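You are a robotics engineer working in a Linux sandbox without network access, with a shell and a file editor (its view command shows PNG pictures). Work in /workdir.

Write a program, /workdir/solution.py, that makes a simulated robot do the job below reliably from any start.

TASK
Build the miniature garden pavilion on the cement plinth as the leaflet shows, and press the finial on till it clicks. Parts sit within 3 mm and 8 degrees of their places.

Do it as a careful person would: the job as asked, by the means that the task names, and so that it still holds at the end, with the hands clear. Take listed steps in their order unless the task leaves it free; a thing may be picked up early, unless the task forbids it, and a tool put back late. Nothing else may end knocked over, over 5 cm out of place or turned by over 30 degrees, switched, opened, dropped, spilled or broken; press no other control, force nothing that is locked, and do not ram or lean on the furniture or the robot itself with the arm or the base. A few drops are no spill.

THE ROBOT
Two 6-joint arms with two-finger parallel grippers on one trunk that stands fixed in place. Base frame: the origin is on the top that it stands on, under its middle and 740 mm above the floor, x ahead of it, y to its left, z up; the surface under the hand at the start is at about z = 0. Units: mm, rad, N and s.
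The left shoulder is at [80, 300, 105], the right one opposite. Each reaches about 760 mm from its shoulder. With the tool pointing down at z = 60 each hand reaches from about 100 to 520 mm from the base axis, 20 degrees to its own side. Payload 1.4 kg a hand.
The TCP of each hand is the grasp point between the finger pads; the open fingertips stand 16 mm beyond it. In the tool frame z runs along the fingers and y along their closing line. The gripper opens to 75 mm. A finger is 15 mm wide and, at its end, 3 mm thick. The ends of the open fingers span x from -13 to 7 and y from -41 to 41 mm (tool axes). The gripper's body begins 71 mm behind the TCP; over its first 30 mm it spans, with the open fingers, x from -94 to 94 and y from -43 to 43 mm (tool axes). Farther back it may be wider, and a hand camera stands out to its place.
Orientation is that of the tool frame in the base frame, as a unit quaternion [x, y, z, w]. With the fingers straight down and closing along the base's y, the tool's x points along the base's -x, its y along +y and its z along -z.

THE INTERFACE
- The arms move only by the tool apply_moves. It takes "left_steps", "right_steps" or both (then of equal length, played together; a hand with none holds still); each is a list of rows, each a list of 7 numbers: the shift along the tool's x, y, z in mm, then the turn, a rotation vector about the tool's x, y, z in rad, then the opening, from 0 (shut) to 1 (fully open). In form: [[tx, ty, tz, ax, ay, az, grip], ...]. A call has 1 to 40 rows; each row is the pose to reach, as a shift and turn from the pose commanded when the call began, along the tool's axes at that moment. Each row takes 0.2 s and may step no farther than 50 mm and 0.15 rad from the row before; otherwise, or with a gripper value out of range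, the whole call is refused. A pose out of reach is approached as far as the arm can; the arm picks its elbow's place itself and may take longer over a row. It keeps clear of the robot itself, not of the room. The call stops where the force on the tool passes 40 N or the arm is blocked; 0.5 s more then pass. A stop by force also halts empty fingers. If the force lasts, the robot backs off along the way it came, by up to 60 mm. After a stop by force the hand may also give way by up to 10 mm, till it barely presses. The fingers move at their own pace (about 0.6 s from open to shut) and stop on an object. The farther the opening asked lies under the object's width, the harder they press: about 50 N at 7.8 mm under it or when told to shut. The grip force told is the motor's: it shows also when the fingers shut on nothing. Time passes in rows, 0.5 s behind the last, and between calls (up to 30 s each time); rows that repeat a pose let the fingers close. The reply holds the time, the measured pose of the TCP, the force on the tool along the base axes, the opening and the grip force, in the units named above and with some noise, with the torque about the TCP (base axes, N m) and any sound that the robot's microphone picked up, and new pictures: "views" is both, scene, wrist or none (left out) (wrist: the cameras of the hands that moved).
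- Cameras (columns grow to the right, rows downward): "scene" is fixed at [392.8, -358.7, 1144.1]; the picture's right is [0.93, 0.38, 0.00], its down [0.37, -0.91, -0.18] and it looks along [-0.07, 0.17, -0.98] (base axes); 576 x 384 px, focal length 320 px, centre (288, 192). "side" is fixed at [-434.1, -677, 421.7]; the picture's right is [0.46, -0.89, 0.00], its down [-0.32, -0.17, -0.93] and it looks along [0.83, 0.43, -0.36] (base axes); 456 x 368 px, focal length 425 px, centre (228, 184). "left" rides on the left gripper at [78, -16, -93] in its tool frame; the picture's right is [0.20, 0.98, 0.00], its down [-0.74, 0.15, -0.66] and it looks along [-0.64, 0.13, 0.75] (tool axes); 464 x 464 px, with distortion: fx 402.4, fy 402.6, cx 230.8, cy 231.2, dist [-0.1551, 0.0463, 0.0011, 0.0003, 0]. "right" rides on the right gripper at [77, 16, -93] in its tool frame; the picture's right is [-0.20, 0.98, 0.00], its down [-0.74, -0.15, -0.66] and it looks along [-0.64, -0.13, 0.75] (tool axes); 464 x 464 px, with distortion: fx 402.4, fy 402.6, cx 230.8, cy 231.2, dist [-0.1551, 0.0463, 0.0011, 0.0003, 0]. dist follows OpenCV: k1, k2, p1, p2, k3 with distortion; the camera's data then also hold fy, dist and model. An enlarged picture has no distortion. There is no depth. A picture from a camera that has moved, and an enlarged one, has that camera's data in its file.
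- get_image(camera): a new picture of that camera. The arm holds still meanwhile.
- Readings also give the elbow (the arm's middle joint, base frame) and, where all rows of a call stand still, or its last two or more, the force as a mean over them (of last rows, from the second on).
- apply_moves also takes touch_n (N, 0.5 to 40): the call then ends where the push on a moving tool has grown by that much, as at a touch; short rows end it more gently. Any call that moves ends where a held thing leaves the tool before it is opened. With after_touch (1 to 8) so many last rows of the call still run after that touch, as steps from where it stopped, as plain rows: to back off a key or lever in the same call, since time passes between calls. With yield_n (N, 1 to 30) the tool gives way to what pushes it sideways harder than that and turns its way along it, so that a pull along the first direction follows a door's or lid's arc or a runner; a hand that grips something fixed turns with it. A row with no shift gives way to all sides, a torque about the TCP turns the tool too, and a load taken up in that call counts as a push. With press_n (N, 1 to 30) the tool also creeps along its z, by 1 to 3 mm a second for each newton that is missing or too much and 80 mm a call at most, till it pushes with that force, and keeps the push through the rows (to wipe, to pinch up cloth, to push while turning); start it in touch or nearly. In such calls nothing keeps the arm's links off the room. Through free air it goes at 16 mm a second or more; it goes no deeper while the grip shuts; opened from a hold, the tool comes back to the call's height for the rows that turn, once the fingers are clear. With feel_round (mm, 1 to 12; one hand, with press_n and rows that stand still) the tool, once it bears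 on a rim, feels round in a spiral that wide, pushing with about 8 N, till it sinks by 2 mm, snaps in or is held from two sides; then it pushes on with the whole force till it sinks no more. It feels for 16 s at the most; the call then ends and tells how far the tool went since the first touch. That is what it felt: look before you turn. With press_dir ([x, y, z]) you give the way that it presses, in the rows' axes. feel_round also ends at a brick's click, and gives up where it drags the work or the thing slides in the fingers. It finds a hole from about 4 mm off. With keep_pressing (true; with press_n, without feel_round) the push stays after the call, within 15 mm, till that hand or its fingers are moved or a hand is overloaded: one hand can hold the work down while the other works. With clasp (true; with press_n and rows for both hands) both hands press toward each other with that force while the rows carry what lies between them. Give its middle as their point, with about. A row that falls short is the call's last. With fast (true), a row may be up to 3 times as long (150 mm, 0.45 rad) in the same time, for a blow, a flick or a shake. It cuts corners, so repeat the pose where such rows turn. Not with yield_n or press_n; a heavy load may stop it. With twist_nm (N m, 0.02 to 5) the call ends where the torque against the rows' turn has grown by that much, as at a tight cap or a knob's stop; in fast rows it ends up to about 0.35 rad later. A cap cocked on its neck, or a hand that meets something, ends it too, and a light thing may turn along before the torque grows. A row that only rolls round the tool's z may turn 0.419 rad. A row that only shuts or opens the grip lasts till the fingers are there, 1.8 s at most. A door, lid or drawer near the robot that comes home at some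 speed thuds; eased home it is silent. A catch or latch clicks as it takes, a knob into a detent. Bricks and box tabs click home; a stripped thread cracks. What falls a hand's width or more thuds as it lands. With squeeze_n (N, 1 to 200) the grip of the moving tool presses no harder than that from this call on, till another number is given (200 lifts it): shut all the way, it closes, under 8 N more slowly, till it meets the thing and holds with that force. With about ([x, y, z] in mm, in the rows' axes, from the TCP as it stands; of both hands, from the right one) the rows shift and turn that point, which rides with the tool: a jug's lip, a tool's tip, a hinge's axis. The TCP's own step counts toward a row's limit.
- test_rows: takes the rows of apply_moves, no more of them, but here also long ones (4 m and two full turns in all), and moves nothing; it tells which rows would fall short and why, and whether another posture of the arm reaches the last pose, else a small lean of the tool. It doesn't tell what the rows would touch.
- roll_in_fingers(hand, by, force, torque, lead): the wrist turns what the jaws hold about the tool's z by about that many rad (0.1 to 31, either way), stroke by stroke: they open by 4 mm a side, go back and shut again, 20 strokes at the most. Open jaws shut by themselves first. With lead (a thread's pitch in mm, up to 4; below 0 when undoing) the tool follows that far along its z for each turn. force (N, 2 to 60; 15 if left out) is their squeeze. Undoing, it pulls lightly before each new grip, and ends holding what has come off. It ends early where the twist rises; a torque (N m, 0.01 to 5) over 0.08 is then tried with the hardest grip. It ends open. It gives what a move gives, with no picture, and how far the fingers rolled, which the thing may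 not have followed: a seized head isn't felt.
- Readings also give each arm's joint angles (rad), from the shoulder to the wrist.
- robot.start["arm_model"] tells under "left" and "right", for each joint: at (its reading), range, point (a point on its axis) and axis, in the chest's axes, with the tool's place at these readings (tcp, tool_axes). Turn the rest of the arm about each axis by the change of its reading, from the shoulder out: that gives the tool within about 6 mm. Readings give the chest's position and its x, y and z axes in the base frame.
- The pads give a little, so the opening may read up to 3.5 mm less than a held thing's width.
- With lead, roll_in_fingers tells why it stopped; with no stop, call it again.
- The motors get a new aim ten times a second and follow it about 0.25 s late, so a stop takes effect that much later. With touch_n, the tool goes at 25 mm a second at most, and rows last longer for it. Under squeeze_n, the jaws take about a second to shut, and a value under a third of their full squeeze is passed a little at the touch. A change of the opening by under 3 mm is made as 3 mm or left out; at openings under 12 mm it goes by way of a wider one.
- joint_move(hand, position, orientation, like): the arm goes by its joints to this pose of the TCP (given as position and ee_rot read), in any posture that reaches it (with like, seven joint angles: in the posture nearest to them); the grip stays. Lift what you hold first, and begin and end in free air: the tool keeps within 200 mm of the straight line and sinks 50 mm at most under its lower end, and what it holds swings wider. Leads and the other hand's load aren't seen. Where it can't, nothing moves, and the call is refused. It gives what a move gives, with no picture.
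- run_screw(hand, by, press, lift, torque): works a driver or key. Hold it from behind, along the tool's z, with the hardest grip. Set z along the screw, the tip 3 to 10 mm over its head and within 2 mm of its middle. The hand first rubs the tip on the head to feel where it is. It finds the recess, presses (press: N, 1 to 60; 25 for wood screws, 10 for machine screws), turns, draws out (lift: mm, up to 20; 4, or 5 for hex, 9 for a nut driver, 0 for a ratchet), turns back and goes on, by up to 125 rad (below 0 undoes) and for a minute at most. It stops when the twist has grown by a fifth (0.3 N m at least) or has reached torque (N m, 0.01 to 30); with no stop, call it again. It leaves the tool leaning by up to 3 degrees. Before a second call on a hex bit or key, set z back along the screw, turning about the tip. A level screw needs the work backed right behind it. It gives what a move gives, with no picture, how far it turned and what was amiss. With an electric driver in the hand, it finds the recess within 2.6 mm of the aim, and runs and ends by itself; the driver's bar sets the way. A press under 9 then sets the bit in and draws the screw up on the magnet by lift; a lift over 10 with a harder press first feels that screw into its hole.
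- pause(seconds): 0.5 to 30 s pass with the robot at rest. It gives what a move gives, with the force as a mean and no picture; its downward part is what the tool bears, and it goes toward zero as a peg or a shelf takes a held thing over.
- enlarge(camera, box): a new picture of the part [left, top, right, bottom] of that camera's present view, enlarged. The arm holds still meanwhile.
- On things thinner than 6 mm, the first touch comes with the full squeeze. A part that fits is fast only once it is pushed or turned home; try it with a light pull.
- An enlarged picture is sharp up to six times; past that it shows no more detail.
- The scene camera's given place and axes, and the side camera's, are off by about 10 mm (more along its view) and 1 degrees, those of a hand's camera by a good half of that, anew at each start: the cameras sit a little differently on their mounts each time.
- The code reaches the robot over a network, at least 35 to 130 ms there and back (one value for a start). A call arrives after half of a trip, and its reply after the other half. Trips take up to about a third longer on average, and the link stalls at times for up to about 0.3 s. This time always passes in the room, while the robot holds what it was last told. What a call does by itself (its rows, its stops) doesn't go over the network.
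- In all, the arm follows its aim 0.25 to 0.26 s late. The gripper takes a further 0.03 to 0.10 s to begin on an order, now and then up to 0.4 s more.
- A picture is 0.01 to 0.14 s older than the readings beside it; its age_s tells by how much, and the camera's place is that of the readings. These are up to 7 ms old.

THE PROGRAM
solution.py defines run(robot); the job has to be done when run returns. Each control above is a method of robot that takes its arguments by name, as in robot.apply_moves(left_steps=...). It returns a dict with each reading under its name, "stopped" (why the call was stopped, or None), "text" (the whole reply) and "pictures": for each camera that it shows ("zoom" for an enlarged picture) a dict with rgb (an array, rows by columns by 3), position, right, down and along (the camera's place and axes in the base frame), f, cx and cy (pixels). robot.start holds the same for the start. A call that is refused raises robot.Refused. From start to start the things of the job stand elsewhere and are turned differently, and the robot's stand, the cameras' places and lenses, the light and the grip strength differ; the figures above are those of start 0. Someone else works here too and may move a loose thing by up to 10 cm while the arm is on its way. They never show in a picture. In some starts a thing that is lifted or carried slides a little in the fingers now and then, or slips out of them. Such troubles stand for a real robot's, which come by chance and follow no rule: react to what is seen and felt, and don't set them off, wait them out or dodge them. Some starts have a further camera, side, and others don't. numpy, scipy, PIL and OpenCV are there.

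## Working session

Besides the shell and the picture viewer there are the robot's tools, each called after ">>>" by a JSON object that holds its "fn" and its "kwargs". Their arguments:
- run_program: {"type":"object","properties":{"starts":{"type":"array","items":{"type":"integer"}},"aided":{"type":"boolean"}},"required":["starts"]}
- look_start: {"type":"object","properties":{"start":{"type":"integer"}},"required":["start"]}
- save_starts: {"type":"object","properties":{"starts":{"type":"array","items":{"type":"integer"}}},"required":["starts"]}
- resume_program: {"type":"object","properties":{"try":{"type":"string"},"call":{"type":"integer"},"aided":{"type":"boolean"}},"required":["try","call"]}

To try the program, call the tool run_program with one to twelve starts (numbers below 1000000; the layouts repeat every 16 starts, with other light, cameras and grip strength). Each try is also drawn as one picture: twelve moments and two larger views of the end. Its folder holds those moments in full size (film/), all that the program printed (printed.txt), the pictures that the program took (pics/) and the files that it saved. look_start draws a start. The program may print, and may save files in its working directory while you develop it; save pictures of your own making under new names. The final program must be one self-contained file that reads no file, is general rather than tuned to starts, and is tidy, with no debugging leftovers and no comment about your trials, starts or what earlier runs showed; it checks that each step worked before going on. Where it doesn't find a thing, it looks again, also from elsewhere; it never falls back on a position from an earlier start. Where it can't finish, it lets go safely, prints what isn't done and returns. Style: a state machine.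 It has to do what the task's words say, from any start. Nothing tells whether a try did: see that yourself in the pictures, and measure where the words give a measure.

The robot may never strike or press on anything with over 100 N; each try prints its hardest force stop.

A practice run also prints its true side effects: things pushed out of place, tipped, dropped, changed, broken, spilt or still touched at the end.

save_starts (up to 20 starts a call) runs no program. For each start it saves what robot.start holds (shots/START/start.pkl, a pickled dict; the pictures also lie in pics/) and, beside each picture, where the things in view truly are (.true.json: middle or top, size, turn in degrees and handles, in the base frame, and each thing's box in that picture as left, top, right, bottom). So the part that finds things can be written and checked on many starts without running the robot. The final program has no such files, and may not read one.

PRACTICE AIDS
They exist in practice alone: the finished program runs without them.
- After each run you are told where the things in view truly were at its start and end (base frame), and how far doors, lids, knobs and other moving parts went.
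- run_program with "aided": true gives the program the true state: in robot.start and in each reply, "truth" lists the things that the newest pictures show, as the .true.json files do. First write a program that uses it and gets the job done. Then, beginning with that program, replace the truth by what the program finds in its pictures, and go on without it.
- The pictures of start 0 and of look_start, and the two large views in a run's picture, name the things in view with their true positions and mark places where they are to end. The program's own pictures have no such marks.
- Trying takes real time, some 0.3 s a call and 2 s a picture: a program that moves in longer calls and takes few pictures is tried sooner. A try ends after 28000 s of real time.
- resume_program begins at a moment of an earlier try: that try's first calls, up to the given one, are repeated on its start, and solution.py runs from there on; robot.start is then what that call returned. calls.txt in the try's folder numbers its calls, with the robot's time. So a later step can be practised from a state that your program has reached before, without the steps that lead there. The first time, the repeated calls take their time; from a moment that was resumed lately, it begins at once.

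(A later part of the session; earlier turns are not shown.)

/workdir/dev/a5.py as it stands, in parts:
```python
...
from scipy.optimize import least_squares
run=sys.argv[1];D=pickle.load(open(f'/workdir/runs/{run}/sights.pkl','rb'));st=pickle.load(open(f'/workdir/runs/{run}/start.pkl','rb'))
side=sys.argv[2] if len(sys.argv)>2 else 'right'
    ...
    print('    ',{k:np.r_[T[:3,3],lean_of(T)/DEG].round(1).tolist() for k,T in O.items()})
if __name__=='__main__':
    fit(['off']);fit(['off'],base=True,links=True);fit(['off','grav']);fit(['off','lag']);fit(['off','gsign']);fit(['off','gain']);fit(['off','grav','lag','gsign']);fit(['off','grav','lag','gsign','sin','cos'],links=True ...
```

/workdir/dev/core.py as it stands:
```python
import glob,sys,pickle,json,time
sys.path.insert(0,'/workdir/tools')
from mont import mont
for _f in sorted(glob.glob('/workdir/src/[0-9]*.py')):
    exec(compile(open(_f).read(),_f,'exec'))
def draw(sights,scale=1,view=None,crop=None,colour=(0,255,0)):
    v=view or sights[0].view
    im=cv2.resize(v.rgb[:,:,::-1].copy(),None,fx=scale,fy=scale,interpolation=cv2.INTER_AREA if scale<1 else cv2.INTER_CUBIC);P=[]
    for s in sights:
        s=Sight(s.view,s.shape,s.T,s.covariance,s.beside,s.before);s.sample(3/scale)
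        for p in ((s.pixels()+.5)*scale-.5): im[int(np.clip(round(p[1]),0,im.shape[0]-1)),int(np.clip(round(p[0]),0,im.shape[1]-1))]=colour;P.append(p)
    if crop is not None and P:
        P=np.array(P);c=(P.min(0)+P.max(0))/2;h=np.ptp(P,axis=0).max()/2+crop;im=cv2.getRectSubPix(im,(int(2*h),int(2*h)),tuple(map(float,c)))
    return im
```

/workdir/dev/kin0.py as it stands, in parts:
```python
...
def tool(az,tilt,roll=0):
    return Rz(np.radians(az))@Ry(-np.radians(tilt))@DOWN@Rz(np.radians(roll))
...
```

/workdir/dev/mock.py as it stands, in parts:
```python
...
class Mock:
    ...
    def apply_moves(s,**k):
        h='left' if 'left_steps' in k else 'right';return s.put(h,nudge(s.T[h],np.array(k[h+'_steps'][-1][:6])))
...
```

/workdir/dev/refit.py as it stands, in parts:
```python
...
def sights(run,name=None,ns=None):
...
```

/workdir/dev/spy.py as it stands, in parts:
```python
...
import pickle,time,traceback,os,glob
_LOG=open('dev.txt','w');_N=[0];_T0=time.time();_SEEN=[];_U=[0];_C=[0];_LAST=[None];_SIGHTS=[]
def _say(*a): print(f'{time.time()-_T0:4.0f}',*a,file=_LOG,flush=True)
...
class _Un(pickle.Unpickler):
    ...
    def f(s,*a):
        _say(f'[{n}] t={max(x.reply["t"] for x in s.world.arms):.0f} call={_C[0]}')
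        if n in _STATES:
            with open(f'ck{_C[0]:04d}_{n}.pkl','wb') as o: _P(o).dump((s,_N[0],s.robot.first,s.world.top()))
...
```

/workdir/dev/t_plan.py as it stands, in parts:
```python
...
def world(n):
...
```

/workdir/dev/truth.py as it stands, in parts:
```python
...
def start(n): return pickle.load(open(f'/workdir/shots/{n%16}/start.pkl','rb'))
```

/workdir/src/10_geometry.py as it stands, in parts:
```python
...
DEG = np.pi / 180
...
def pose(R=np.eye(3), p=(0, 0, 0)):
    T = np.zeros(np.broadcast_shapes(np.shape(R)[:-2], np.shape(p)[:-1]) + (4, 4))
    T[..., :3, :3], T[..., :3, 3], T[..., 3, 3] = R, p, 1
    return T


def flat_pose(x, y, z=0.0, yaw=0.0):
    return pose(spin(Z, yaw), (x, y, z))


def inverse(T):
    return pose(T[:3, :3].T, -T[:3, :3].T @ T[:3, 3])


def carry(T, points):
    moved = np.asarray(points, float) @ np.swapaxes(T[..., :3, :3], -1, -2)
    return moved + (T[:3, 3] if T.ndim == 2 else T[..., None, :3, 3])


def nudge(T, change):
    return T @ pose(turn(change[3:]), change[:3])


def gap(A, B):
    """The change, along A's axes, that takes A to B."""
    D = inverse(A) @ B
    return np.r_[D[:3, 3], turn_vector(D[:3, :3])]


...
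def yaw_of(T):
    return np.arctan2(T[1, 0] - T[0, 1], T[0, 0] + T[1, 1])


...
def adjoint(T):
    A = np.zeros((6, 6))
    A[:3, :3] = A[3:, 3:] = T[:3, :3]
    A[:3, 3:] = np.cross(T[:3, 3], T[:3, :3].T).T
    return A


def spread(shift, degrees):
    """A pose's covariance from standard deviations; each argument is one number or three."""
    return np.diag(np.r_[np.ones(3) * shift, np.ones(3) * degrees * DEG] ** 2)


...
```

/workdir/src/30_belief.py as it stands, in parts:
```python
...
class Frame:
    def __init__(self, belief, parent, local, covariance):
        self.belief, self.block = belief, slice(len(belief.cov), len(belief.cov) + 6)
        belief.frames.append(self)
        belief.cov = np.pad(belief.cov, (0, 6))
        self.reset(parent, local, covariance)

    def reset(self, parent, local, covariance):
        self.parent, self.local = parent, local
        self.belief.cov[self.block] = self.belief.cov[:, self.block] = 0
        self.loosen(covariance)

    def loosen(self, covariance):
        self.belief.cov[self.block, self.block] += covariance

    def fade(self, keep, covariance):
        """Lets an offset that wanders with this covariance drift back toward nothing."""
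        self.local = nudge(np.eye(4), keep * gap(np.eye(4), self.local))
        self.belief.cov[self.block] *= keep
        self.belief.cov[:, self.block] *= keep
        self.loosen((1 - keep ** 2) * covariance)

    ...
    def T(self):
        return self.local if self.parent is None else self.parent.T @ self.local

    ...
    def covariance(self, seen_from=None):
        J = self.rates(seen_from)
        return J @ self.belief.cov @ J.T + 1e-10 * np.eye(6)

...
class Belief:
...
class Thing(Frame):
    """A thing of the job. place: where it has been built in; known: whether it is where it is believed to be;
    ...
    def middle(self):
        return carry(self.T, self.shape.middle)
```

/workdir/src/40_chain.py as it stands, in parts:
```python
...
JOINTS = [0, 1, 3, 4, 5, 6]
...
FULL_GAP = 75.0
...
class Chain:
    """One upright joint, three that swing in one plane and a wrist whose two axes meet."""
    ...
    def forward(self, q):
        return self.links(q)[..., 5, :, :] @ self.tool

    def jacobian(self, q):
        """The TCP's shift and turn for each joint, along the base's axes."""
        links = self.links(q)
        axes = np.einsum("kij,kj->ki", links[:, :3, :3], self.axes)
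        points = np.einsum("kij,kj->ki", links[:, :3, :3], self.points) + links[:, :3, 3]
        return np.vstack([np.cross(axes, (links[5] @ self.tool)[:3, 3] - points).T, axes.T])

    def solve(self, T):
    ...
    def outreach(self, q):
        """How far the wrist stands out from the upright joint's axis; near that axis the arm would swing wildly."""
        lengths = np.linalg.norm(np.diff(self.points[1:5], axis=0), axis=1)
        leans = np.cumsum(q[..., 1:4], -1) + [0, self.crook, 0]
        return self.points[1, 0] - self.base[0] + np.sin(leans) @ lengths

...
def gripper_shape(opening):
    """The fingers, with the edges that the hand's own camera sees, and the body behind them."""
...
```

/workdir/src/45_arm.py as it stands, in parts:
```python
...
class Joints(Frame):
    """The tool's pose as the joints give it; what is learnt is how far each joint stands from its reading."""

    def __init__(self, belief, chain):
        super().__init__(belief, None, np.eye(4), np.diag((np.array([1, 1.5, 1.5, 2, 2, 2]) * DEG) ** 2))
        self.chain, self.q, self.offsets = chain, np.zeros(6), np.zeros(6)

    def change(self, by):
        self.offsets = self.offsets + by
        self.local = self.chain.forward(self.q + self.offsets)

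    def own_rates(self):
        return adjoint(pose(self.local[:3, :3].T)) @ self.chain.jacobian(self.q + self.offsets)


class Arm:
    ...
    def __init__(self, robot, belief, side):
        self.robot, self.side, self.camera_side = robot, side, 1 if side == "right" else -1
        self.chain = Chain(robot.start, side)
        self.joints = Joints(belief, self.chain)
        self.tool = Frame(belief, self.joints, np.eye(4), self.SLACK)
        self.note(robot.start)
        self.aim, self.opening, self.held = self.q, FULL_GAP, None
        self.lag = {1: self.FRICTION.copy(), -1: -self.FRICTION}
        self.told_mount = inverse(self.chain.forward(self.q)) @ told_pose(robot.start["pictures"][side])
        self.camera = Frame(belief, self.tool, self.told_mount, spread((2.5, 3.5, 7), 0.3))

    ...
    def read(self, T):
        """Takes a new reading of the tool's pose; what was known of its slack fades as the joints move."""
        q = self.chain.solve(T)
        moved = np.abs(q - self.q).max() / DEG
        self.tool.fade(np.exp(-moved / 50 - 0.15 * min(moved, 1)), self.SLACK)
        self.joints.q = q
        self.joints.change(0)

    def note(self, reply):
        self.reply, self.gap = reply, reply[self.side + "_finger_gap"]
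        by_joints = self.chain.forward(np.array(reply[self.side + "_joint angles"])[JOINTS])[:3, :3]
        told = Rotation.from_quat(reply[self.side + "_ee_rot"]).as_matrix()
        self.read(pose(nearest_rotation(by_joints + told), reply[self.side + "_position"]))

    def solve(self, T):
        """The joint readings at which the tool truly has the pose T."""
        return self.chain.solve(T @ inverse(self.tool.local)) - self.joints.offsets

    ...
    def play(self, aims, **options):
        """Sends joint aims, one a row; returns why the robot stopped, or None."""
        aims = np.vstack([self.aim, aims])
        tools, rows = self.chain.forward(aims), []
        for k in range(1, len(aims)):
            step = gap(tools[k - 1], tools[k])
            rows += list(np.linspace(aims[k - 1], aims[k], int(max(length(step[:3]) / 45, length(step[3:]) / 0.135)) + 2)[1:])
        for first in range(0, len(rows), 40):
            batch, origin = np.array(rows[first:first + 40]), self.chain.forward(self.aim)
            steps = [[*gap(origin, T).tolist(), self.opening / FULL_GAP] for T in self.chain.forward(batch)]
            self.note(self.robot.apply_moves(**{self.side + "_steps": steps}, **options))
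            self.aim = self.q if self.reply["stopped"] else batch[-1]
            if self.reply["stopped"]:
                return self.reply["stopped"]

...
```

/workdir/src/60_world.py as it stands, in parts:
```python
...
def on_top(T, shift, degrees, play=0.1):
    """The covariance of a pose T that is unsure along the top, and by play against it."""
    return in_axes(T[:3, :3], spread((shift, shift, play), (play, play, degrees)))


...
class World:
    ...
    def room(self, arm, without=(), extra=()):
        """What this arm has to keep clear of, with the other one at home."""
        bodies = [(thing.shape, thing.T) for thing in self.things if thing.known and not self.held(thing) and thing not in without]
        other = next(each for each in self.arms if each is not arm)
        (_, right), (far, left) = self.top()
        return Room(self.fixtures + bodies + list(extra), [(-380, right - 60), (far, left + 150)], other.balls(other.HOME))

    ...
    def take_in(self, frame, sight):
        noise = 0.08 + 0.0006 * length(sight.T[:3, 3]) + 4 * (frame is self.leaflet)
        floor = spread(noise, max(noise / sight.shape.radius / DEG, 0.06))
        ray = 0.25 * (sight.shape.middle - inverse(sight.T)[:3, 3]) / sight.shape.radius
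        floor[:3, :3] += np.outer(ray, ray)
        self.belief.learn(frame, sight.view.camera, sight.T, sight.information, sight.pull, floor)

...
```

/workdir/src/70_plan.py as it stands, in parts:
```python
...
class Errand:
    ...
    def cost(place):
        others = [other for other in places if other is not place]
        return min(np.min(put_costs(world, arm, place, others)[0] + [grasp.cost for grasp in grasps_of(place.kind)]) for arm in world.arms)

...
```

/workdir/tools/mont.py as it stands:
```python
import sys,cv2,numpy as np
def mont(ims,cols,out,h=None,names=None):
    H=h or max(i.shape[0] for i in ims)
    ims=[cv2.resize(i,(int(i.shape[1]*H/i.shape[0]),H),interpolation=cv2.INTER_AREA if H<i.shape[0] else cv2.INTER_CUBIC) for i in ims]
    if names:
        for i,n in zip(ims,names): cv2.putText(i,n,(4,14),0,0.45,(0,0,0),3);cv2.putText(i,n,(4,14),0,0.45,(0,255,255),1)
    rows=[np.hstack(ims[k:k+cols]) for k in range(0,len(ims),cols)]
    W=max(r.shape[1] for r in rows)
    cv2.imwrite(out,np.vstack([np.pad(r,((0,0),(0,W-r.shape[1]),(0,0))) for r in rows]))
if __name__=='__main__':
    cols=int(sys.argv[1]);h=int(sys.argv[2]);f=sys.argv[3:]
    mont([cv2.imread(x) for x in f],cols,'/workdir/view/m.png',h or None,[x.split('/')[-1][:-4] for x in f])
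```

```bash
cd /workdir/dev; cat > ck.py <<'E'
from core import *
import os,types,re
def load(path):
    """offline: the job of a checkpoint"""
    src=open('/workdir/dev/spy.py').read().replace("open('dev.txt','w')","sys.stdout")
    import core
    g=vars(core)
    if '_Un' not in g: exec(src,g);g['_KEEP']=False
    path=glob.glob('/workdir/runs/'+path+'*')[0]
    robot=types.SimpleNamespace(Refused=KeyError)
    u=g['_Un'](open(path,'rb'));u.robot=robot
    job,n,first,top=u.load();robot.start=robot.first=first;job.world.top=lambda:top
    return job
E
cat > t1.py <<'E'
from ck import *
job=load('022_start18/ck0082_calib');w=job.world
print(w.top())
for t in w.things: print(t.kind.name,t.known,t.middle.round())
for arm in w.arms:
    print(arm.side,(arm.q/DEG).round(),arm.tool.T[:3,3].round());room=w.room(arm)
    path=np.linspace(arm.q,arm.HOME,20);print(room.cost(arm,path,75),arm.chain.outreach(path).round())
E
python3 t1.py; grep -n "table" ../shots/2/pics/000_scene.true.json | head -3; python3 -c "
import json;d=json.load(open('/workdir/shots/2/pics/000_scene.true.json'));print([ (x) for x in (d if isinstance(d,list) else d.get('things',d)) if 'table' in str(x)])"
```

```text
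[[ -50. -820.]
 [ 750.  450.]]
leaflet True [647. 156. 132.]
plinth True [ 370. -166.   15.]
parts holder True [298.  59.   9.]
large roof True [ 598. -399.   32.]
beam frame True [452. 117.   6.]
small roof True [ 326. -371.   25.]
lattice screen True [345.  58.  41.]
grooved post True [253. 149.  56.]
grooved post True [253.  89.  56.]
grooved post True [252.  29.  56.]
grooved post True [252. -31.  56.]
low railing True [303. 114.  22.]
low railing True [302.   4.  22.]
step block True [ 106. -103.   10.]
miniature table True [154. 236.  13.]
finial True [  99. -542.    7.]
drum stool True [ 486. -607.   13.]
drum stool True [ 220. -226.   13.]
left [ -0. -56. 140. -52.  89.   1.] [262. 298. 519.]
[0. 0. 0. 0. 0. 0. 0. 0. 0. 0. 0. 0. 0. 0. 0. 0. 0. 0. 0. 0.] [77. 77. 77. 77. 77. 77. 77. 77. 77. 77. 77. 77. 77. 77. 78. 78. 78. 78.
 78. 78.]
right [138.  -8. 116.  82. 114. 113.] [ -76. -136.  107.]
[ 0.  3. inf inf inf inf inf inf inf inf  3.  0.  0.  0.  0.  0.  0.  0.
  0.  0.] [222. 221. 221. 220. 219. 218. 215. 212. 208. 202. 195. 187. 178. 167.
 155. 141. 127. 111.  95.  78.]
1:{"time_s": 0.0, "things": [{"name": "cement plinth", "centre": [370.0, -185.0, 15.0], "size": [164.0, 194.0, 30.0], "yaw": -95.0, "tilt": 0, "foot_top_z": [0.0, 30.0], "box": [250, 140, 330, 226]}, {"name": "step block", "centre": [106.0, -116.0, 10.0], "size": [46.0, 32.0, 20.0], "yaw": -173.0, "tilt": 0, "foot_top_z": [0.0, 20.0], "box": [227, 259, 244, 280]}, {"name": "miniature table", "centre": [214.0, -366.0, 19.0], "size": [31.0, 31.0, 37.0], "yaw": -117.0, "tilt": 0, "foot_top_z": [0.0, 37.0], "box": [338, 249, 351, 262]}, {"name": "drum stool", "centre": [218.0, -241.0, 13.0], "size": [16.0, 16.0, 25.0], "yaw": 117.0, "tilt": 0, "foot_top_z": [0.0, 25.0], "box": [293, 237, 299, 245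]}, {"name": "drum stool", "centre": [476.0, -627.0, 13.0], "size": [16.0, 16.0, 25.0], "yaw": -148.0, "tilt": 0, "foot_top_z": [0.0, 25.0], "box": [459, 188, 469, 196]}, {"name": "grooved post", "centre": [259.0, 132.0, 56.0], "size": [16.0, 16.0, 100.0], "yaw": -92.0, "tilt": 0, "foot_top_z": [6.0, 106.0], "box": [153, 170, 170, 189]}, {"name": "grooved post", "centre": [257.0, 72.0, 56.0], "size": [16.0, 16.0, 100.0], "yaw": -92.0, "tilt": 0, "foot_top_z": [6.0, 106.0], "box": [175, 178, 191, 196]}, {"name": "grooved post", "centre": [256.0, 12.0, 56.0], "size": [16.0, 16.0, 100.0], "yaw": -92.0, "tilt": 0, "foot_top_z": [6.0, 106.0], "box": [198, 185, 212, 203]}, {"name": "grooved post", "centre": [254.0, -48.0, 56.0], "size": [16.0, 16.0, 100.0], "yaw": -92.0, "tilt": 0, "foot_top_z": [6.0, 106.0], "box": [220, 193, 233, 210]}, {"name": "low railing", "centre": [308.0, 96.0, 22.0], "size": [91.0, 4.0, 32.0], "yaw": -92.0, "tilt": 0, "foot_top_z": [6.0, 38.0], "box": [167, 164, 201, 178]}, {"name": "low railing", "centre": [305.0, -14.0, 22.0], "size": [91.0, 4.0, 32.0], "yaw": -92.0, "tilt": 0, "foot_top_z": [6.0, 38.0], "box": [206, 176, 240, 191]}, {"name": "lattice screen", "centre": [348.0, 40.0, 41.0], "size": [91.0, 4.0, 70.0], "yaw": -92.0, "tilt": 0, "foot_top_z": [6.0, 76.0], "box": [190, 150, 226, 171]}, {"name": "beam frame", "centre": [456.0, 96.0, 6.0], "size": [118.0, 118.0, 12.0], "yaw": 168.0, "tilt": 0, "foot_top_z": [0.0, 12.0], "box": [176, 101, 235, 154]}, {"name": "large roof", "centre": [592.0, -422.0, 32.0], "size": [156.0, 156.0, 64.0], "yaw": 15.0, "tilt": 0, "foot_top_z": [0.0, 64.0], "box": [371, 108, 428, 161]}, {"name": "small roof", "centre": [321.0, -388.0, 25.0], "size": [86.0, 86.0, 49.0], "yaw": -162.0, "tilt": 0, "foot_top_z": [0.0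, 49.0], "box": [350, 205, 380, 238]}, {"name": "finial", "centre": [90.0, -554.0, 7.0], "size": [15.0, 15.0, 27.0], "yaw": 118.0, "tilt": 97, "foot_top_z": [-2.0, 16.0], "box": [400, 326, 412, 333]}]}
[{'name': 'miniature table', 'centre': [214.0, -366.0, 19.0], 'size': [31.0, 31.0, 37.0], 'yaw': -117.0, 'tilt': 0, 'foot_top_z': [0.0, 37.0], 'box': [338, 249, 351, 262]}]
```

```bash
cd /workdir; ls runs/022_start18/v*.jpg | head -50 | xargs -n 20 echo; python3 tools/mont.py 2 600 runs/022_start18/v002.jpg runs/022_start18/v017.jpg runs/022_start18/v032.jpg runs/022_start18/v044.jpg
```

```text
runs/022_start18/v003.jpg runs/022_start18/v004.jpg runs/022_start18/v011.jpg runs/022_start18/v012.jpg runs/022_start18/v017.jpg runs/022_start18/v030.jpg runs/022_start18/v032.jpg runs/022_start18/v044.jpg[ WARN:0@0.012] global loadsave.cpp:275 findDecoder imread_('runs/022_start18/v002.jpg'): can't open/read file: check file path/integrity
Traceback (most recent call last):
  File "/workdir/tools/mont.py", line 12, in <module>
    mont([cv2.imread(x) for x in f],cols,'/workdir/view/m.png',h or None,[x.split('/')[-1][:-4] for x in f])
    ~~~~^^^^^^^^^^^^^^^^^^^^^^^^^^^^^^^^^^^^^^^^^^^^^^^^^^^^^^^^^^^^^^^^^^^^^^^^^^^^^^^^^^^^^^^^^^^^^^^^^^^^
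  File "/workdir/tools/mont.py", line 4, in mont
    ims=[cv2.resize(i,(int(i.shape[1]*H/i.shape[0]),H),interpolation=cv2.INTER_AREA if H<i.shape[0] else cv2.INTER_CUBIC) for i in ims]
                           ^^^^^^^
AttributeError: 'NoneType' object has no attribute 'shape'
```

View /workdir/view/m.png

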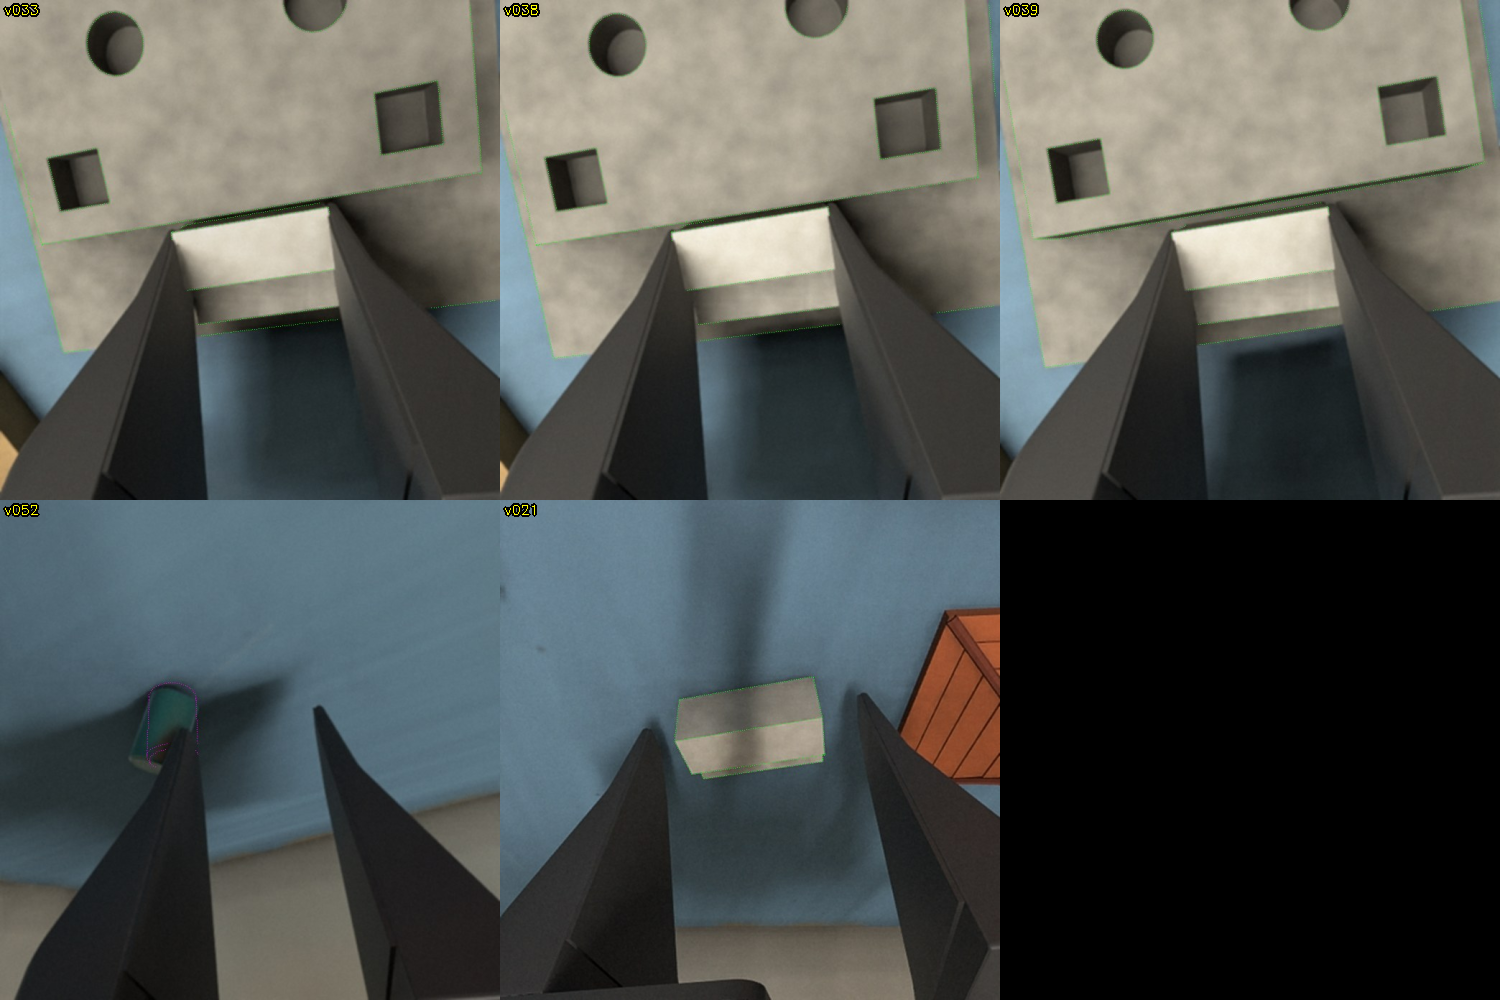

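```bash
cd /workdir; python3 tools/mont.py 2 520 runs/022_start18/v003.jpg runs/022_start18/v017.jpg runs/022_start18/v032.jpg runs/022_start18/v044.jpg
```

```text
(no output)
```

View /workdir/view/m.png

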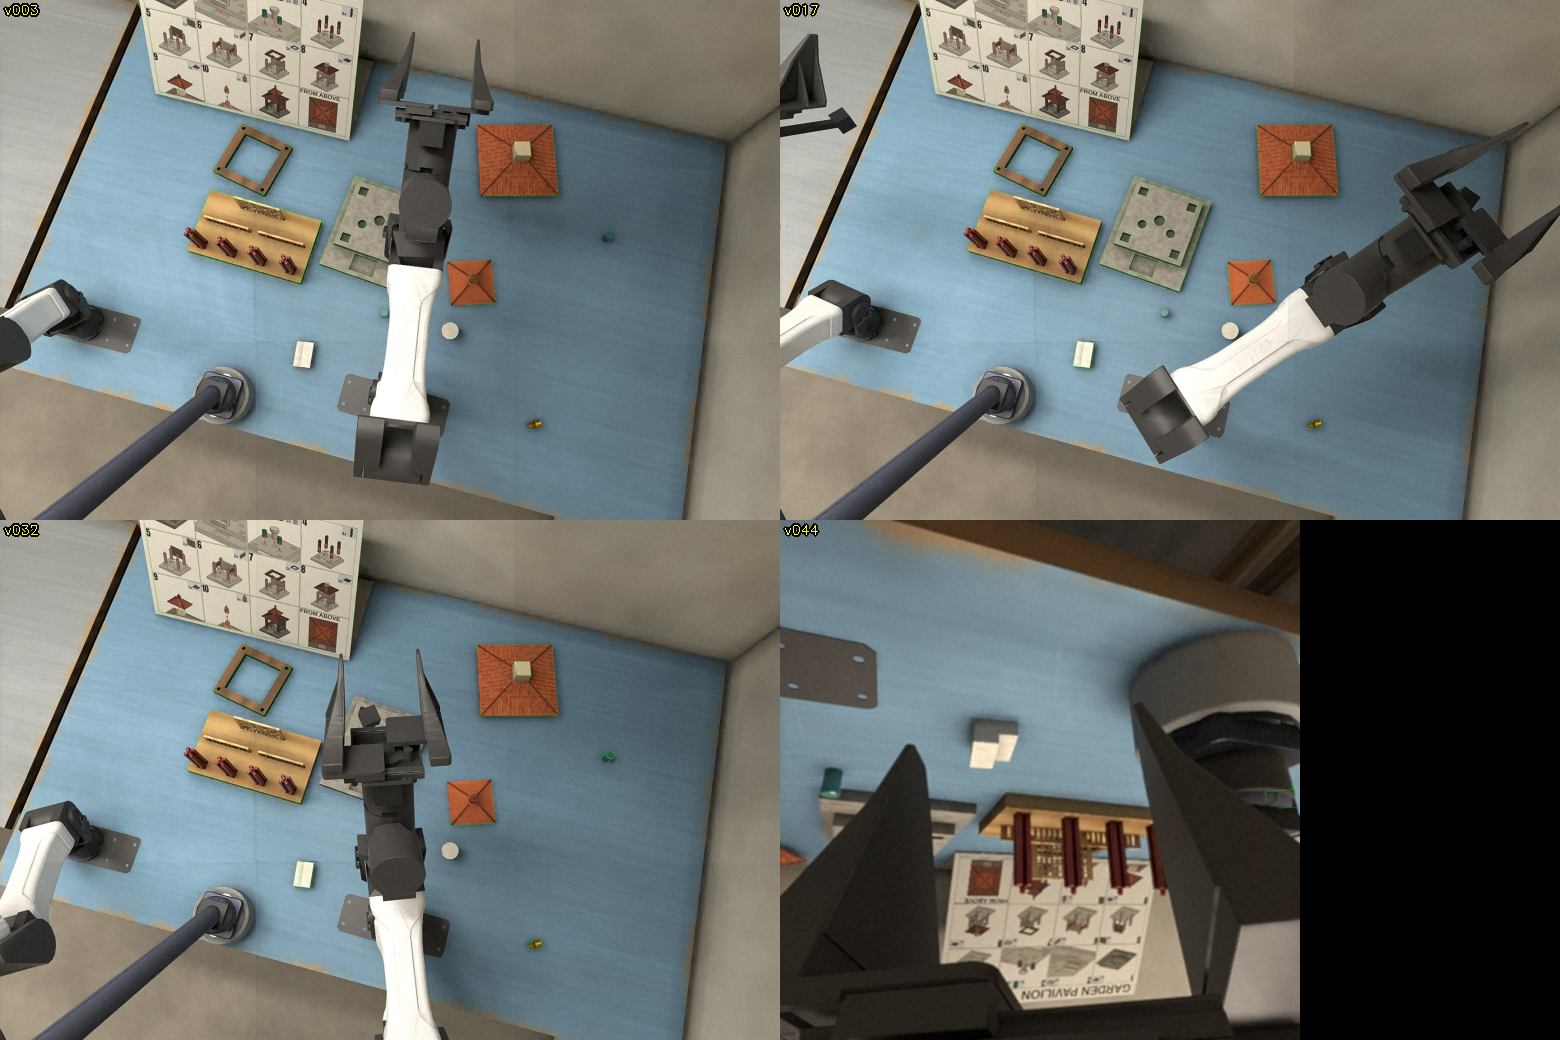

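```bash
cd /workdir; python3 - <<'E'
import re
def sub(f,a,b,n=1):
    s=open(f).read();assert a in s,(f,a);open(f,'w').write(s.replace(a,b,n))
sub('src/30_belief.py','''slice(len(belief.cov), len(belief.cov) + 6)
        belief.frames.append(self)
        belief.cov = np.pad(belief.cov, (0, 6))''','''slice(len(belief.cov), len(belief.cov) + len(covariance))
        belief.frames.append(self)
        belief.cov = np.pad(belief.cov, (0, len(covariance)))''')
sub('src/40_chain.py','''    def jacobian(self, q):
        """The TCP's shift and turn for each joint, along the base's axes."""
        links = self.links(q)
        axes = np.einsum("kij,kj->ki", links[:, :3, :3], self.axes)
        points = np.einsum("kij,kj->ki", links[:, :3, :3], self.points) + links[:, :3, 3]
        return np.vstack([np.cross(axes, (links[5] @ self.tool)[:3, 3] - points).T, axes.T])
''','''    def jacobian(self, q, point=None):
        """The shift and turn of the TCP, or of another point, for each joint and along the base's axes."""
        links = self.links(q)
        axes = np.einsum("kij,kj->ki", links[:, :3, :3], self.axes)
        points = np.einsum("kij,kj->ki", links[:, :3, :3], self.points) + links[:, :3, 3]
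        point = (links[5] @ self.tool)[:3, 3] if point is None else point
        return np.vstack([np.cross(axes, point - points).T, axes.T])

    def weight(self, q):
        """About what torque the arm's own weight puts on each joint, in N m."""
        links, P = self.links(q), self.points
        masses = [(1, (P[1] + P[2]) / 2, 1.3), (2, (P[2] + P[3]) / 2, 1.1), (3, P[4], 0.45), (4, P[5], 0.4), (5, carry(self.tool, -90 * Z), 0.7)]
        return sum(-0.00981 * kg * self.jacobian(q, carry(links[k], point))[2] * (np.arange(6) <= k) for k, point, kg in masses)
''')
sub('src/45_arm.py','''    """The tool's pose as the joints give it; what is learnt is how far each joint stands from its reading."""

    def __init__(self, belief, chain):
        super().__init__(belief, None, np.eye(4), np.diag((np.array([1, 1.5, 1.5, 2, 2, 2]) * DEG) ** 2))
        self.chain, self.q, self.offsets = chain, np.zeros(6), np.zeros(6)

    def change(self, by):
        self.offsets = self.offsets + by
        self.local = self.chain.forward(self.q + self.offsets)

    def own_rates(self):
        return adjoint(pose(self.local[:3, :3].T)) @ self.chain.jacobian(self.q + self.offsets)
''','''    """The tool's pose as the joints give it. What is learnt is how far each joint stands from its reading:
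    by a fixed angle, by its give under the arm's weight, and by its backlash."""
    USUAL = np.array([[0, 0, 0, 0, 0, 0], [0, 0.04, 0.04, 0.3, 0.3, 0.3], [-0.12, -0.06, -0.06, -0.06, -0.06, -0.06]]) * DEG
    DOUBT = np.array([[1, 1.5, 1.5, 2, 2, 2], [0, 0.05, 0.05, 0.25, 0.25, 0.25], [0.12, 0.08, 0.08, 0.1, 0.1, 0.1]]) * DEG

    def __init__(self, belief, chain, parent=None):
        super().__init__(belief, parent, np.eye(4), np.diag(self.DOUBT.ravel() ** 2))
        self.chain, self.terms = chain, self.USUAL
        self.read(np.zeros(6), np.zeros(6))

    def read(self, q, drive):
        """drive: which way each motor pulls, from -1 to 1."""
        self.q, self.causes = q, np.array([np.ones(6), self.chain.weight(q), drive])
        self.change(np.zeros(self.terms.size))

    def change(self, by):
        self.terms = self.terms + by.reshape(self.terms.shape)
        self.offsets = (self.terms * self.causes).sum(0)
        self.local = self.chain.forward(self.q + self.offsets)

    def own_rates(self):
        J = adjoint(pose(self.local[:3, :3].T)) @ self.chain.jacobian(self.q + self.offsets)
        return np.hstack([J * cause for cause in self.causes])
''')
sub('src/45_arm.py','''        self.note(robot.start)
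        self.aim, self.opening, self.held = self.q, FULL_GAP, None
''','''        self.aim, self.opening, self.held = np.array(robot.start[side + "_joint angles"])[JOINTS], FULL_GAP, None
        self.note(robot.start)
''')
sub('src/45_arm.py','''        self.joints.q = q
        self.joints.change(0)
''','''        self.joints.read(q, np.clip((self.aim - q) / self.FRICTION, -1, 1))
''')
sub('src/45_arm.py','''            self.note(self.robot.apply_moves(**{self.side + "_steps": steps}, **options))
            self.aim = self.q if self.reply["stopped"] else batch[-1]
            if self.reply["stopped"]:
''','''            reply, self.aim = self.robot.apply_moves(**{self.side + "_steps": steps}, **options), batch[-1]
            self.note(reply)
            if self.reply["stopped"]:
                self.aim = self.q
''')
E
cd dev; cat > a6.py <<'E'
from core import *
run=sys.argv[1];D=pickle.load(open(f'/workdir/runs/{run}/sights.pkl','rb'));st=pickle.load(open(f'/workdir/runs/{run}/start.pkl','rb'))
side=sys.argv[2] if len(sys.argv)>2 else 'right'
KINDS={k.name:k for k in globals().values() if isinstance(k,Kind)}
names=['plinth','large roof','parts holder','beam frame','fingers']
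S=[d for d in D if d['ok'] and d['arm'] and d['arm']['side']==side and d['name'] in names and d['merit']>.6][:int(sys.argv[3]) if len(sys.argv)>3 else 999]
def replay(label,usual=Joints.USUAL,doubt=Joints.DOUBT,slack=(.9,.2),base=None,fingers=True,fade=(50,.15),mount=((2.5,3.5,7),.3),show=False):
    Joints.USUAL,Joints.DOUBT,keep=usual,doubt,(Joints.USUAL,Joints.DOUBT)
    b=Belief();ch=Chain(st,side);A=adjoint(pose(p=ch.base))
    B=Frame(b,None,np.eye(4),A@spread(*base)@A.T) if base else None
    J=Joints(b,ch,B);Joints.USUAL,Joints.DOUBT=keep;SL=spread(*slack);tool=Frame(b,J,np.eye(4),SL);cam=Frame(b,tool,S[0]['arm']['mount'],spread(*mount));T={};n=0;ll=[];E=[]
    w=World.__new__(World);w.belief=b;w.leaflet=None
    class O: pass
    for d in S:
        if d['n']!=n:
            n=d['n'];q=d['arm']['q'];mv=np.abs(q-J.q).max()/DEG;tool.fade(np.exp(-mv/fade[0]-fade[1]*min(mv,1)*2),SL);J.read(q,np.clip((d['arm']['aim']-q)/Arm.FRICTION,-1,1))
            if 'plinth' in T and d['arm']['held']: T['plinth'].loosen(on_top(T['plinth'].T,.1,.05,0))
        s=O();s.T=d['T'];s.information=d['info'];s.pull=d['pull'];s.view=O();s.view.camera=cam
        if d['name']=='fingers':
            s.shape=gripper_shape(75)
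            if fingers: w.take_in(tool,s)
            continue
        s.shape=KINDS[d['name']].shape
        if d['name'] not in T:
            t=T[d['name']]=Thing(b,KINDS[d['name']]);P=d['camera']@d['T'];P=flat_pose(*P[:2,3],0,yaw_of(P));t.reset(None,P,on_top(P,20,3))
        t=T[d['name']];C=np.linalg.inv(d['info']+np.linalg.inv(spread(30,10)));m=nudge(d['T'],C@d['pull']);e=gap(inverse(cam.T)@t.T,m)
        V=t.covariance(cam)+C+spread(.25,.08);x=e@np.linalg.solve(V,e);ll.append(.5*np.linalg.slogdet(V)[1]+5*np.log(1+x/4))
        if d['name']=='plinth' and d['merit']>.7 and np.trace(C[:3,:3])<.6: E.append(e)
        w.take_in(t,s)
    E=np.array(E[6:])/[1,1,1,DEG,DEG,DEG]
    print(f'{label:16s} ll {np.sum(ll):.0f} rms',np.sqrt((E**2).mean(0)).round(2),'mount',(gap(S[0]['arm']['mount'],cam.local)/[1,1,1,DEG,DEG,DEG]).round(1),'slack',gap(np.eye(4),tool.local)[:3].round(1),'' if B is None else (gap(pose(p=ch.base),B.T@pose(p=ch.base))/[1,1,1,DEG,DEG,DEG]).round(2),flush=True)
    if show: print((J.terms/DEG).round(2))
if __name__=='__main__':
    z=np.array([[1],[0],[0]]);print(len(S))
    replay('offsets',Joints.USUAL*z,Joints.DOUBT*z)
    replay('full',show=True)
    replay('full nofing',fingers=False)
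    replay('base',base=(2,(.6,.6,.1)),show=True)
    replay('base z',base=(3,(0,0,0)))
    for sl in (.5,.12),(.3,.08),(1.3,.3): replay(f'slack{sl}',slack=sl)
    for fd in (20,.15),(150,.15),(50,.03),(50,.4): replay(f'fade{fd}',slack=(.5,.12),fade=fd)
E
time python3 a6.py 022_start29
```

```text
235
offsets          ll -1758 rms [1.64 0.96 0.74 0.29 0.22 0.24] mount [-1.6 -7.1 12.7  0.5  0.6 -0.2] slack [ 1.2 -0.9 -0.4] 
full             ll -1933 rms [0.77 0.66 0.57 0.22 0.28 0.09] mount [-1.6 -6.9 12.7  0.7  0.6 -0.2] slack [ 0.6  0.2 -0.5] 
[[ 0.63 -0.35 -0.58  2.6   1.16 -1.16]
 [ 0.    0.06  0.09  0.66  0.78  0.32]
 [-0.2  -0.07 -0.05 -0.1  -0.05 -0.05]]
full nofing      ll -1966 rms [0.82 0.45 0.68 0.24 0.28 0.09] mount [-1.2 -5.  10.3  0.5  0.2  0.2] slack [ 0.2  0.2 -0.3] 
base             ll -2074 rms [0.67 0.69 0.46 0.19 0.15 0.07] mount [-1.7 -6.8 12.7  0.7  0.6 -0.1] slack [ 0.5  0.1 -0.5] [ 0.14 -0.09 -0.64 -0.09 -1.14  0.  ]
[[ 0.13  0.58 -0.14  2.31  0.84 -1.16]
 [ 0.    0.03  0.05  0.63  0.97  0.3 ]
 [-0.22 -0.08 -0.04 -0.09 -0.07 -0.04]]
base z           ll -1933 rms [0.78 0.65 0.58 0.22 0.28 0.09] mount [-1.6 -6.9 12.7  0.7  0.6 -0.2] slack [ 0.6  0.2 -0.5] [0.55 0.19 0.3  0.   0.   0.  ]
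slack(0.5, 0.12) ll -1888 rms [0.58 0.64 0.51 0.22 0.29 0.1 ] mount [-1.6 -6.9 12.5  0.6  0.5 -0.2] slack [ 0.3  0.3 -0.6] 
slack(0.3, 0.08) ll -1813 rms [0.48 0.62 0.48 0.23 0.32 0.12] mount [-1.6 -7.  12.3  0.6  0.5 -0.2] slack [ 0.1  0.3 -0.5] 
slack(1.3, 0.3)  ll -1915 rms [0.96 0.68 0.61 0.22 0.28 0.08] mount [-1.6 -6.8 12.8  0.7  0.6 -0.2] slack [ 0.8  0.1 -0.3] 
fade(20, 0.15)   ll -1885 rms [0.57 0.68 0.55 0.23 0.29 0.1 ] mount [-1.6 -7.  12.5  0.6  0.5 -0.2] slack [ 0.3  0.3 -0.5] 
fade(150, 0.15)  ll -1881 rms [0.6  0.6  0.47 0.22 0.3  0.11] mount [-1.6 -6.9 12.5  0.6  0.5 -0.2] slack [ 0.2  0.1 -0.7] 
fade(50, 0.03)   ll -1897 rms [0.56 0.63 0.5  0.23 0.29 0.1 ] mount [-1.6 -6.9 12.5  0.6  0.5 -0.2] slack [ 0.4  0.4 -0.7] 
fade(50, 0.4)    ll -1858 rms [0.62 0.67 0.56 0.22 0.3  0.1 ] mount [-1.6 -7.  12.5  0.6  0.5 -0.2] slack [ 0.2  0.2 -0.5] 
real	0m17.825s
user	0m17.878s
sys	0m0.072s
```

```bash
cd /workdir/dev; python3 - <<'E'
s=open('a6.py').read()
s=s.replace("show=False):","show=False,hand=None,extra=None):")
s=s.replace("J=Joints(b,ch,B);","J=JX(b,ch,B,extra);").replace("tool=Frame(b,J,np.eye(4),SL)","H=Frame(b,J,np.eye(4),spread(*hand)) if hand else J;tool=Frame(b,H,np.eye(4),SL)")
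s=s.replace("def replay(","""class JX(Joints):
    def __init__(s,b,ch,B,extra):
        s.extra=extra or []
        s.USUAL=np.vstack([Joints.USUAL]+[np.zeros(6)]*len(s.extra));s.DOUBT=np.vstack([Joints.DOUBT]+[np.ones(6)*d*DEG for f,d in s.extra]);super().__init__(b,ch,B)
    def read(s,q,drive):
        g=s.chain.weight(q);s.q,s.causes=q,np.array([np.ones(6),g,drive]+[f(q,g,drive) for f,d in s.extra]);s.change(np.zeros(s.terms.size))
def replay(""")
s=s.replace("if show: print((J.terms/DEG).round(2))","if show: print((J.terms/DEG).round(2),(gap(np.eye(4),H.local)/[1,1,1,DEG,DEG,DEG]).round(2) if hand else '')")
s=s[:s.index("    replay('offsets'")]+'''    B=(1,(1,1,.3))
    replay('base',base=B)
    replay('hand',base=B,hand=(2,.5),show=True)
    K=dict(base=B,hand=(2,.5))
    replay('gsign',extra=[(lambda q,g,d:np.tanh(g/.1),.2)],show=True,**K)
    replay('gain',extra=[(lambda q,g,d:q,.3)],show=True,**K)
    replay('sincos',extra=[(lambda q,g,d:np.sin(q),.3),(lambda q,g,d:np.cos(q),.3)],show=True,**K)
    replay('sincos2',extra=[(lambda q,g,d:np.sin(2*q),.2),(lambda q,g,d:np.cos(2*q),.2)],show=True,**K)
    for sl in (.5,.12),(.3,.12),(.3,.08),(.15,.05): replay(f'slack{sl}',slack=sl,**K)
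'''
open('a6.py','w').write(s)
E
python3 a6.py 022_start29
```

```text
235
base             ll -2075 rms [0.67 0.69 0.46 0.19 0.15 0.07] mount [-1.7 -6.8 12.7  0.7  0.6 -0.1] slack [ 0.6  0.1 -0.5] [ 0.03 -0.01 -0.41 -0.09 -1.15  0.01]
hand             ll -2116 rms [0.7  0.45 0.51 0.19 0.16 0.07] mount [-1.6 -6.6 12.8  0.8  0.6 -0.2] slack [ 0.   0.3 -0.3] [ 0.03 -0.03 -1.96 -0.14 -1.08  0.02]
[[ 0.21  0.51  0.24  2.07  0.84 -1.03]
 [ 0.    0.03  0.04  0.46  0.66  0.3 ]
 [-0.22 -0.08 -0.04 -0.09 -0.07 -0.04]] [ 0.01 -1.06 -3.    0.04 -0.23  0.  ]
gsign            ll -2115 rms [0.67 0.5  0.52 0.19 0.16 0.07] mount [-1.6 -6.6 12.8  0.8  0.6 -0.2] slack [-0.   0.3 -0.2] [ 0.03 -0.03 -1.84 -0.13 -1.08  0.02]
[[ 0.2   0.51  0.28  2.04  0.84 -1.03]
 [ 0.    0.03  0.03  0.24  0.68  0.3 ]
 [-0.22 -0.08 -0.04 -0.09 -0.07 -0.04]
 [ 0.    0.01  0.01  0.09 -0.   -0.  ]] [ 0.04 -1.06 -2.96  0.04 -0.22 -0.  ]
gain             ll -2117 rms [0.73 0.39 0.54 0.19 0.17 0.07] mount [-1.6 -6.6 12.8  0.8  0.6 -0.2] slack [-0.   0.2 -0.2] [ 0.04 -0.03 -1.28 -0.12 -1.12  0.02]
[[ 0.17  0.49  0.58  1.8   1.28 -1.02]
 [ 0.    0.03  0.04  0.6   0.46  0.3 ]
 [-0.22 -0.08 -0.04 -0.09 -0.06 -0.04]
 [ 0.07 -0.06 -0.09  0.13 -0.29  0.01]] [-0.11 -1.12 -2.77  0.05 -0.28  0.  ]
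sincos           ll -2114 rms [0.73 0.38 0.53 0.19 0.17 0.08] mount [-1.6 -6.6 12.8  0.8  0.6 -0.2] slack [-0.   0.2 -0.2] [ 0.04 -0.03 -1.31 -0.12 -1.12  0.02]
[[ 0.16  0.34  0.44  1.8   0.78 -1.05]
 [ 0.    0.03  0.04  0.59  0.46  0.3 ]
 [-0.22 -0.08 -0.04 -0.09 -0.06 -0.04]
 [ 0.08 -0.03 -0.03  0.21  0.04 -0.01]
 [-0.01  0.14  0.08 -0.04  0.32  0.06]] [-0.1  -1.12 -2.71  0.05 -0.28 -0.  ]
sincos2          ll -2113 rms [0.72 0.39 0.52 0.19 0.17 0.09] mount [-1.6 -6.6 12.8  0.8  0.6 -0.2] slack [-0.   0.1 -0.2] [ 0.04 -0.03 -1.31 -0.11 -1.12  0.02]
[[ 0.17  0.32  0.35  1.86  0.8  -1.01]
 [ 0.    0.05  0.04  0.61  0.45  0.29]
 [-0.22 -0.08 -0.04 -0.09 -0.06 -0.04]
 [ 0.03 -0.01 -0.01  0.06  0.2  -0.04]
 [-0.01  0.11  0.03 -0.18 -0.02  0.02]] [-0.1  -1.13 -2.6   0.05 -0.27  0.  ]
slack(0.5, 0.12) ll -2167 rms [0.6  0.43 0.45 0.2  0.17 0.07] mount [-1.6 -6.6 12.8  0.8  0.6 -0.2] slack [-0.1  0.3 -0.3] [ 0.04 -0.02 -2.98 -0.13 -1.1   0.02]
slack(0.3, 0.12) ll -2157 rms [0.56 0.4  0.42 0.21 0.18 0.07] mount [-1.6 -6.6 12.8  0.8  0.6 -0.2] slack [-0.1  0.3 -0.2] [ 0.02 -0.02 -3.56 -0.11 -1.09  0.03]
slack(0.3, 0.08) ll -2162 rms [0.56 0.4  0.41 0.2  0.18 0.07] mount [-1.6 -6.6 12.8  0.8  0.6 -0.2] slack [-0.1  0.3 -0.2] [ 0.05  0.01 -3.59 -0.13 -1.12  0.02]
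slack(0.15, 0.05) ll -2124 rms [0.53 0.35 0.39 0.2  0.18 0.08] mount [-1.6 -6.6 12.8  0.8  0.6 -0.2] slack [-0.1  0.2 -0.1] [ 0.04  0.08 -4.04 -0.15 -1.13  0.02]
```

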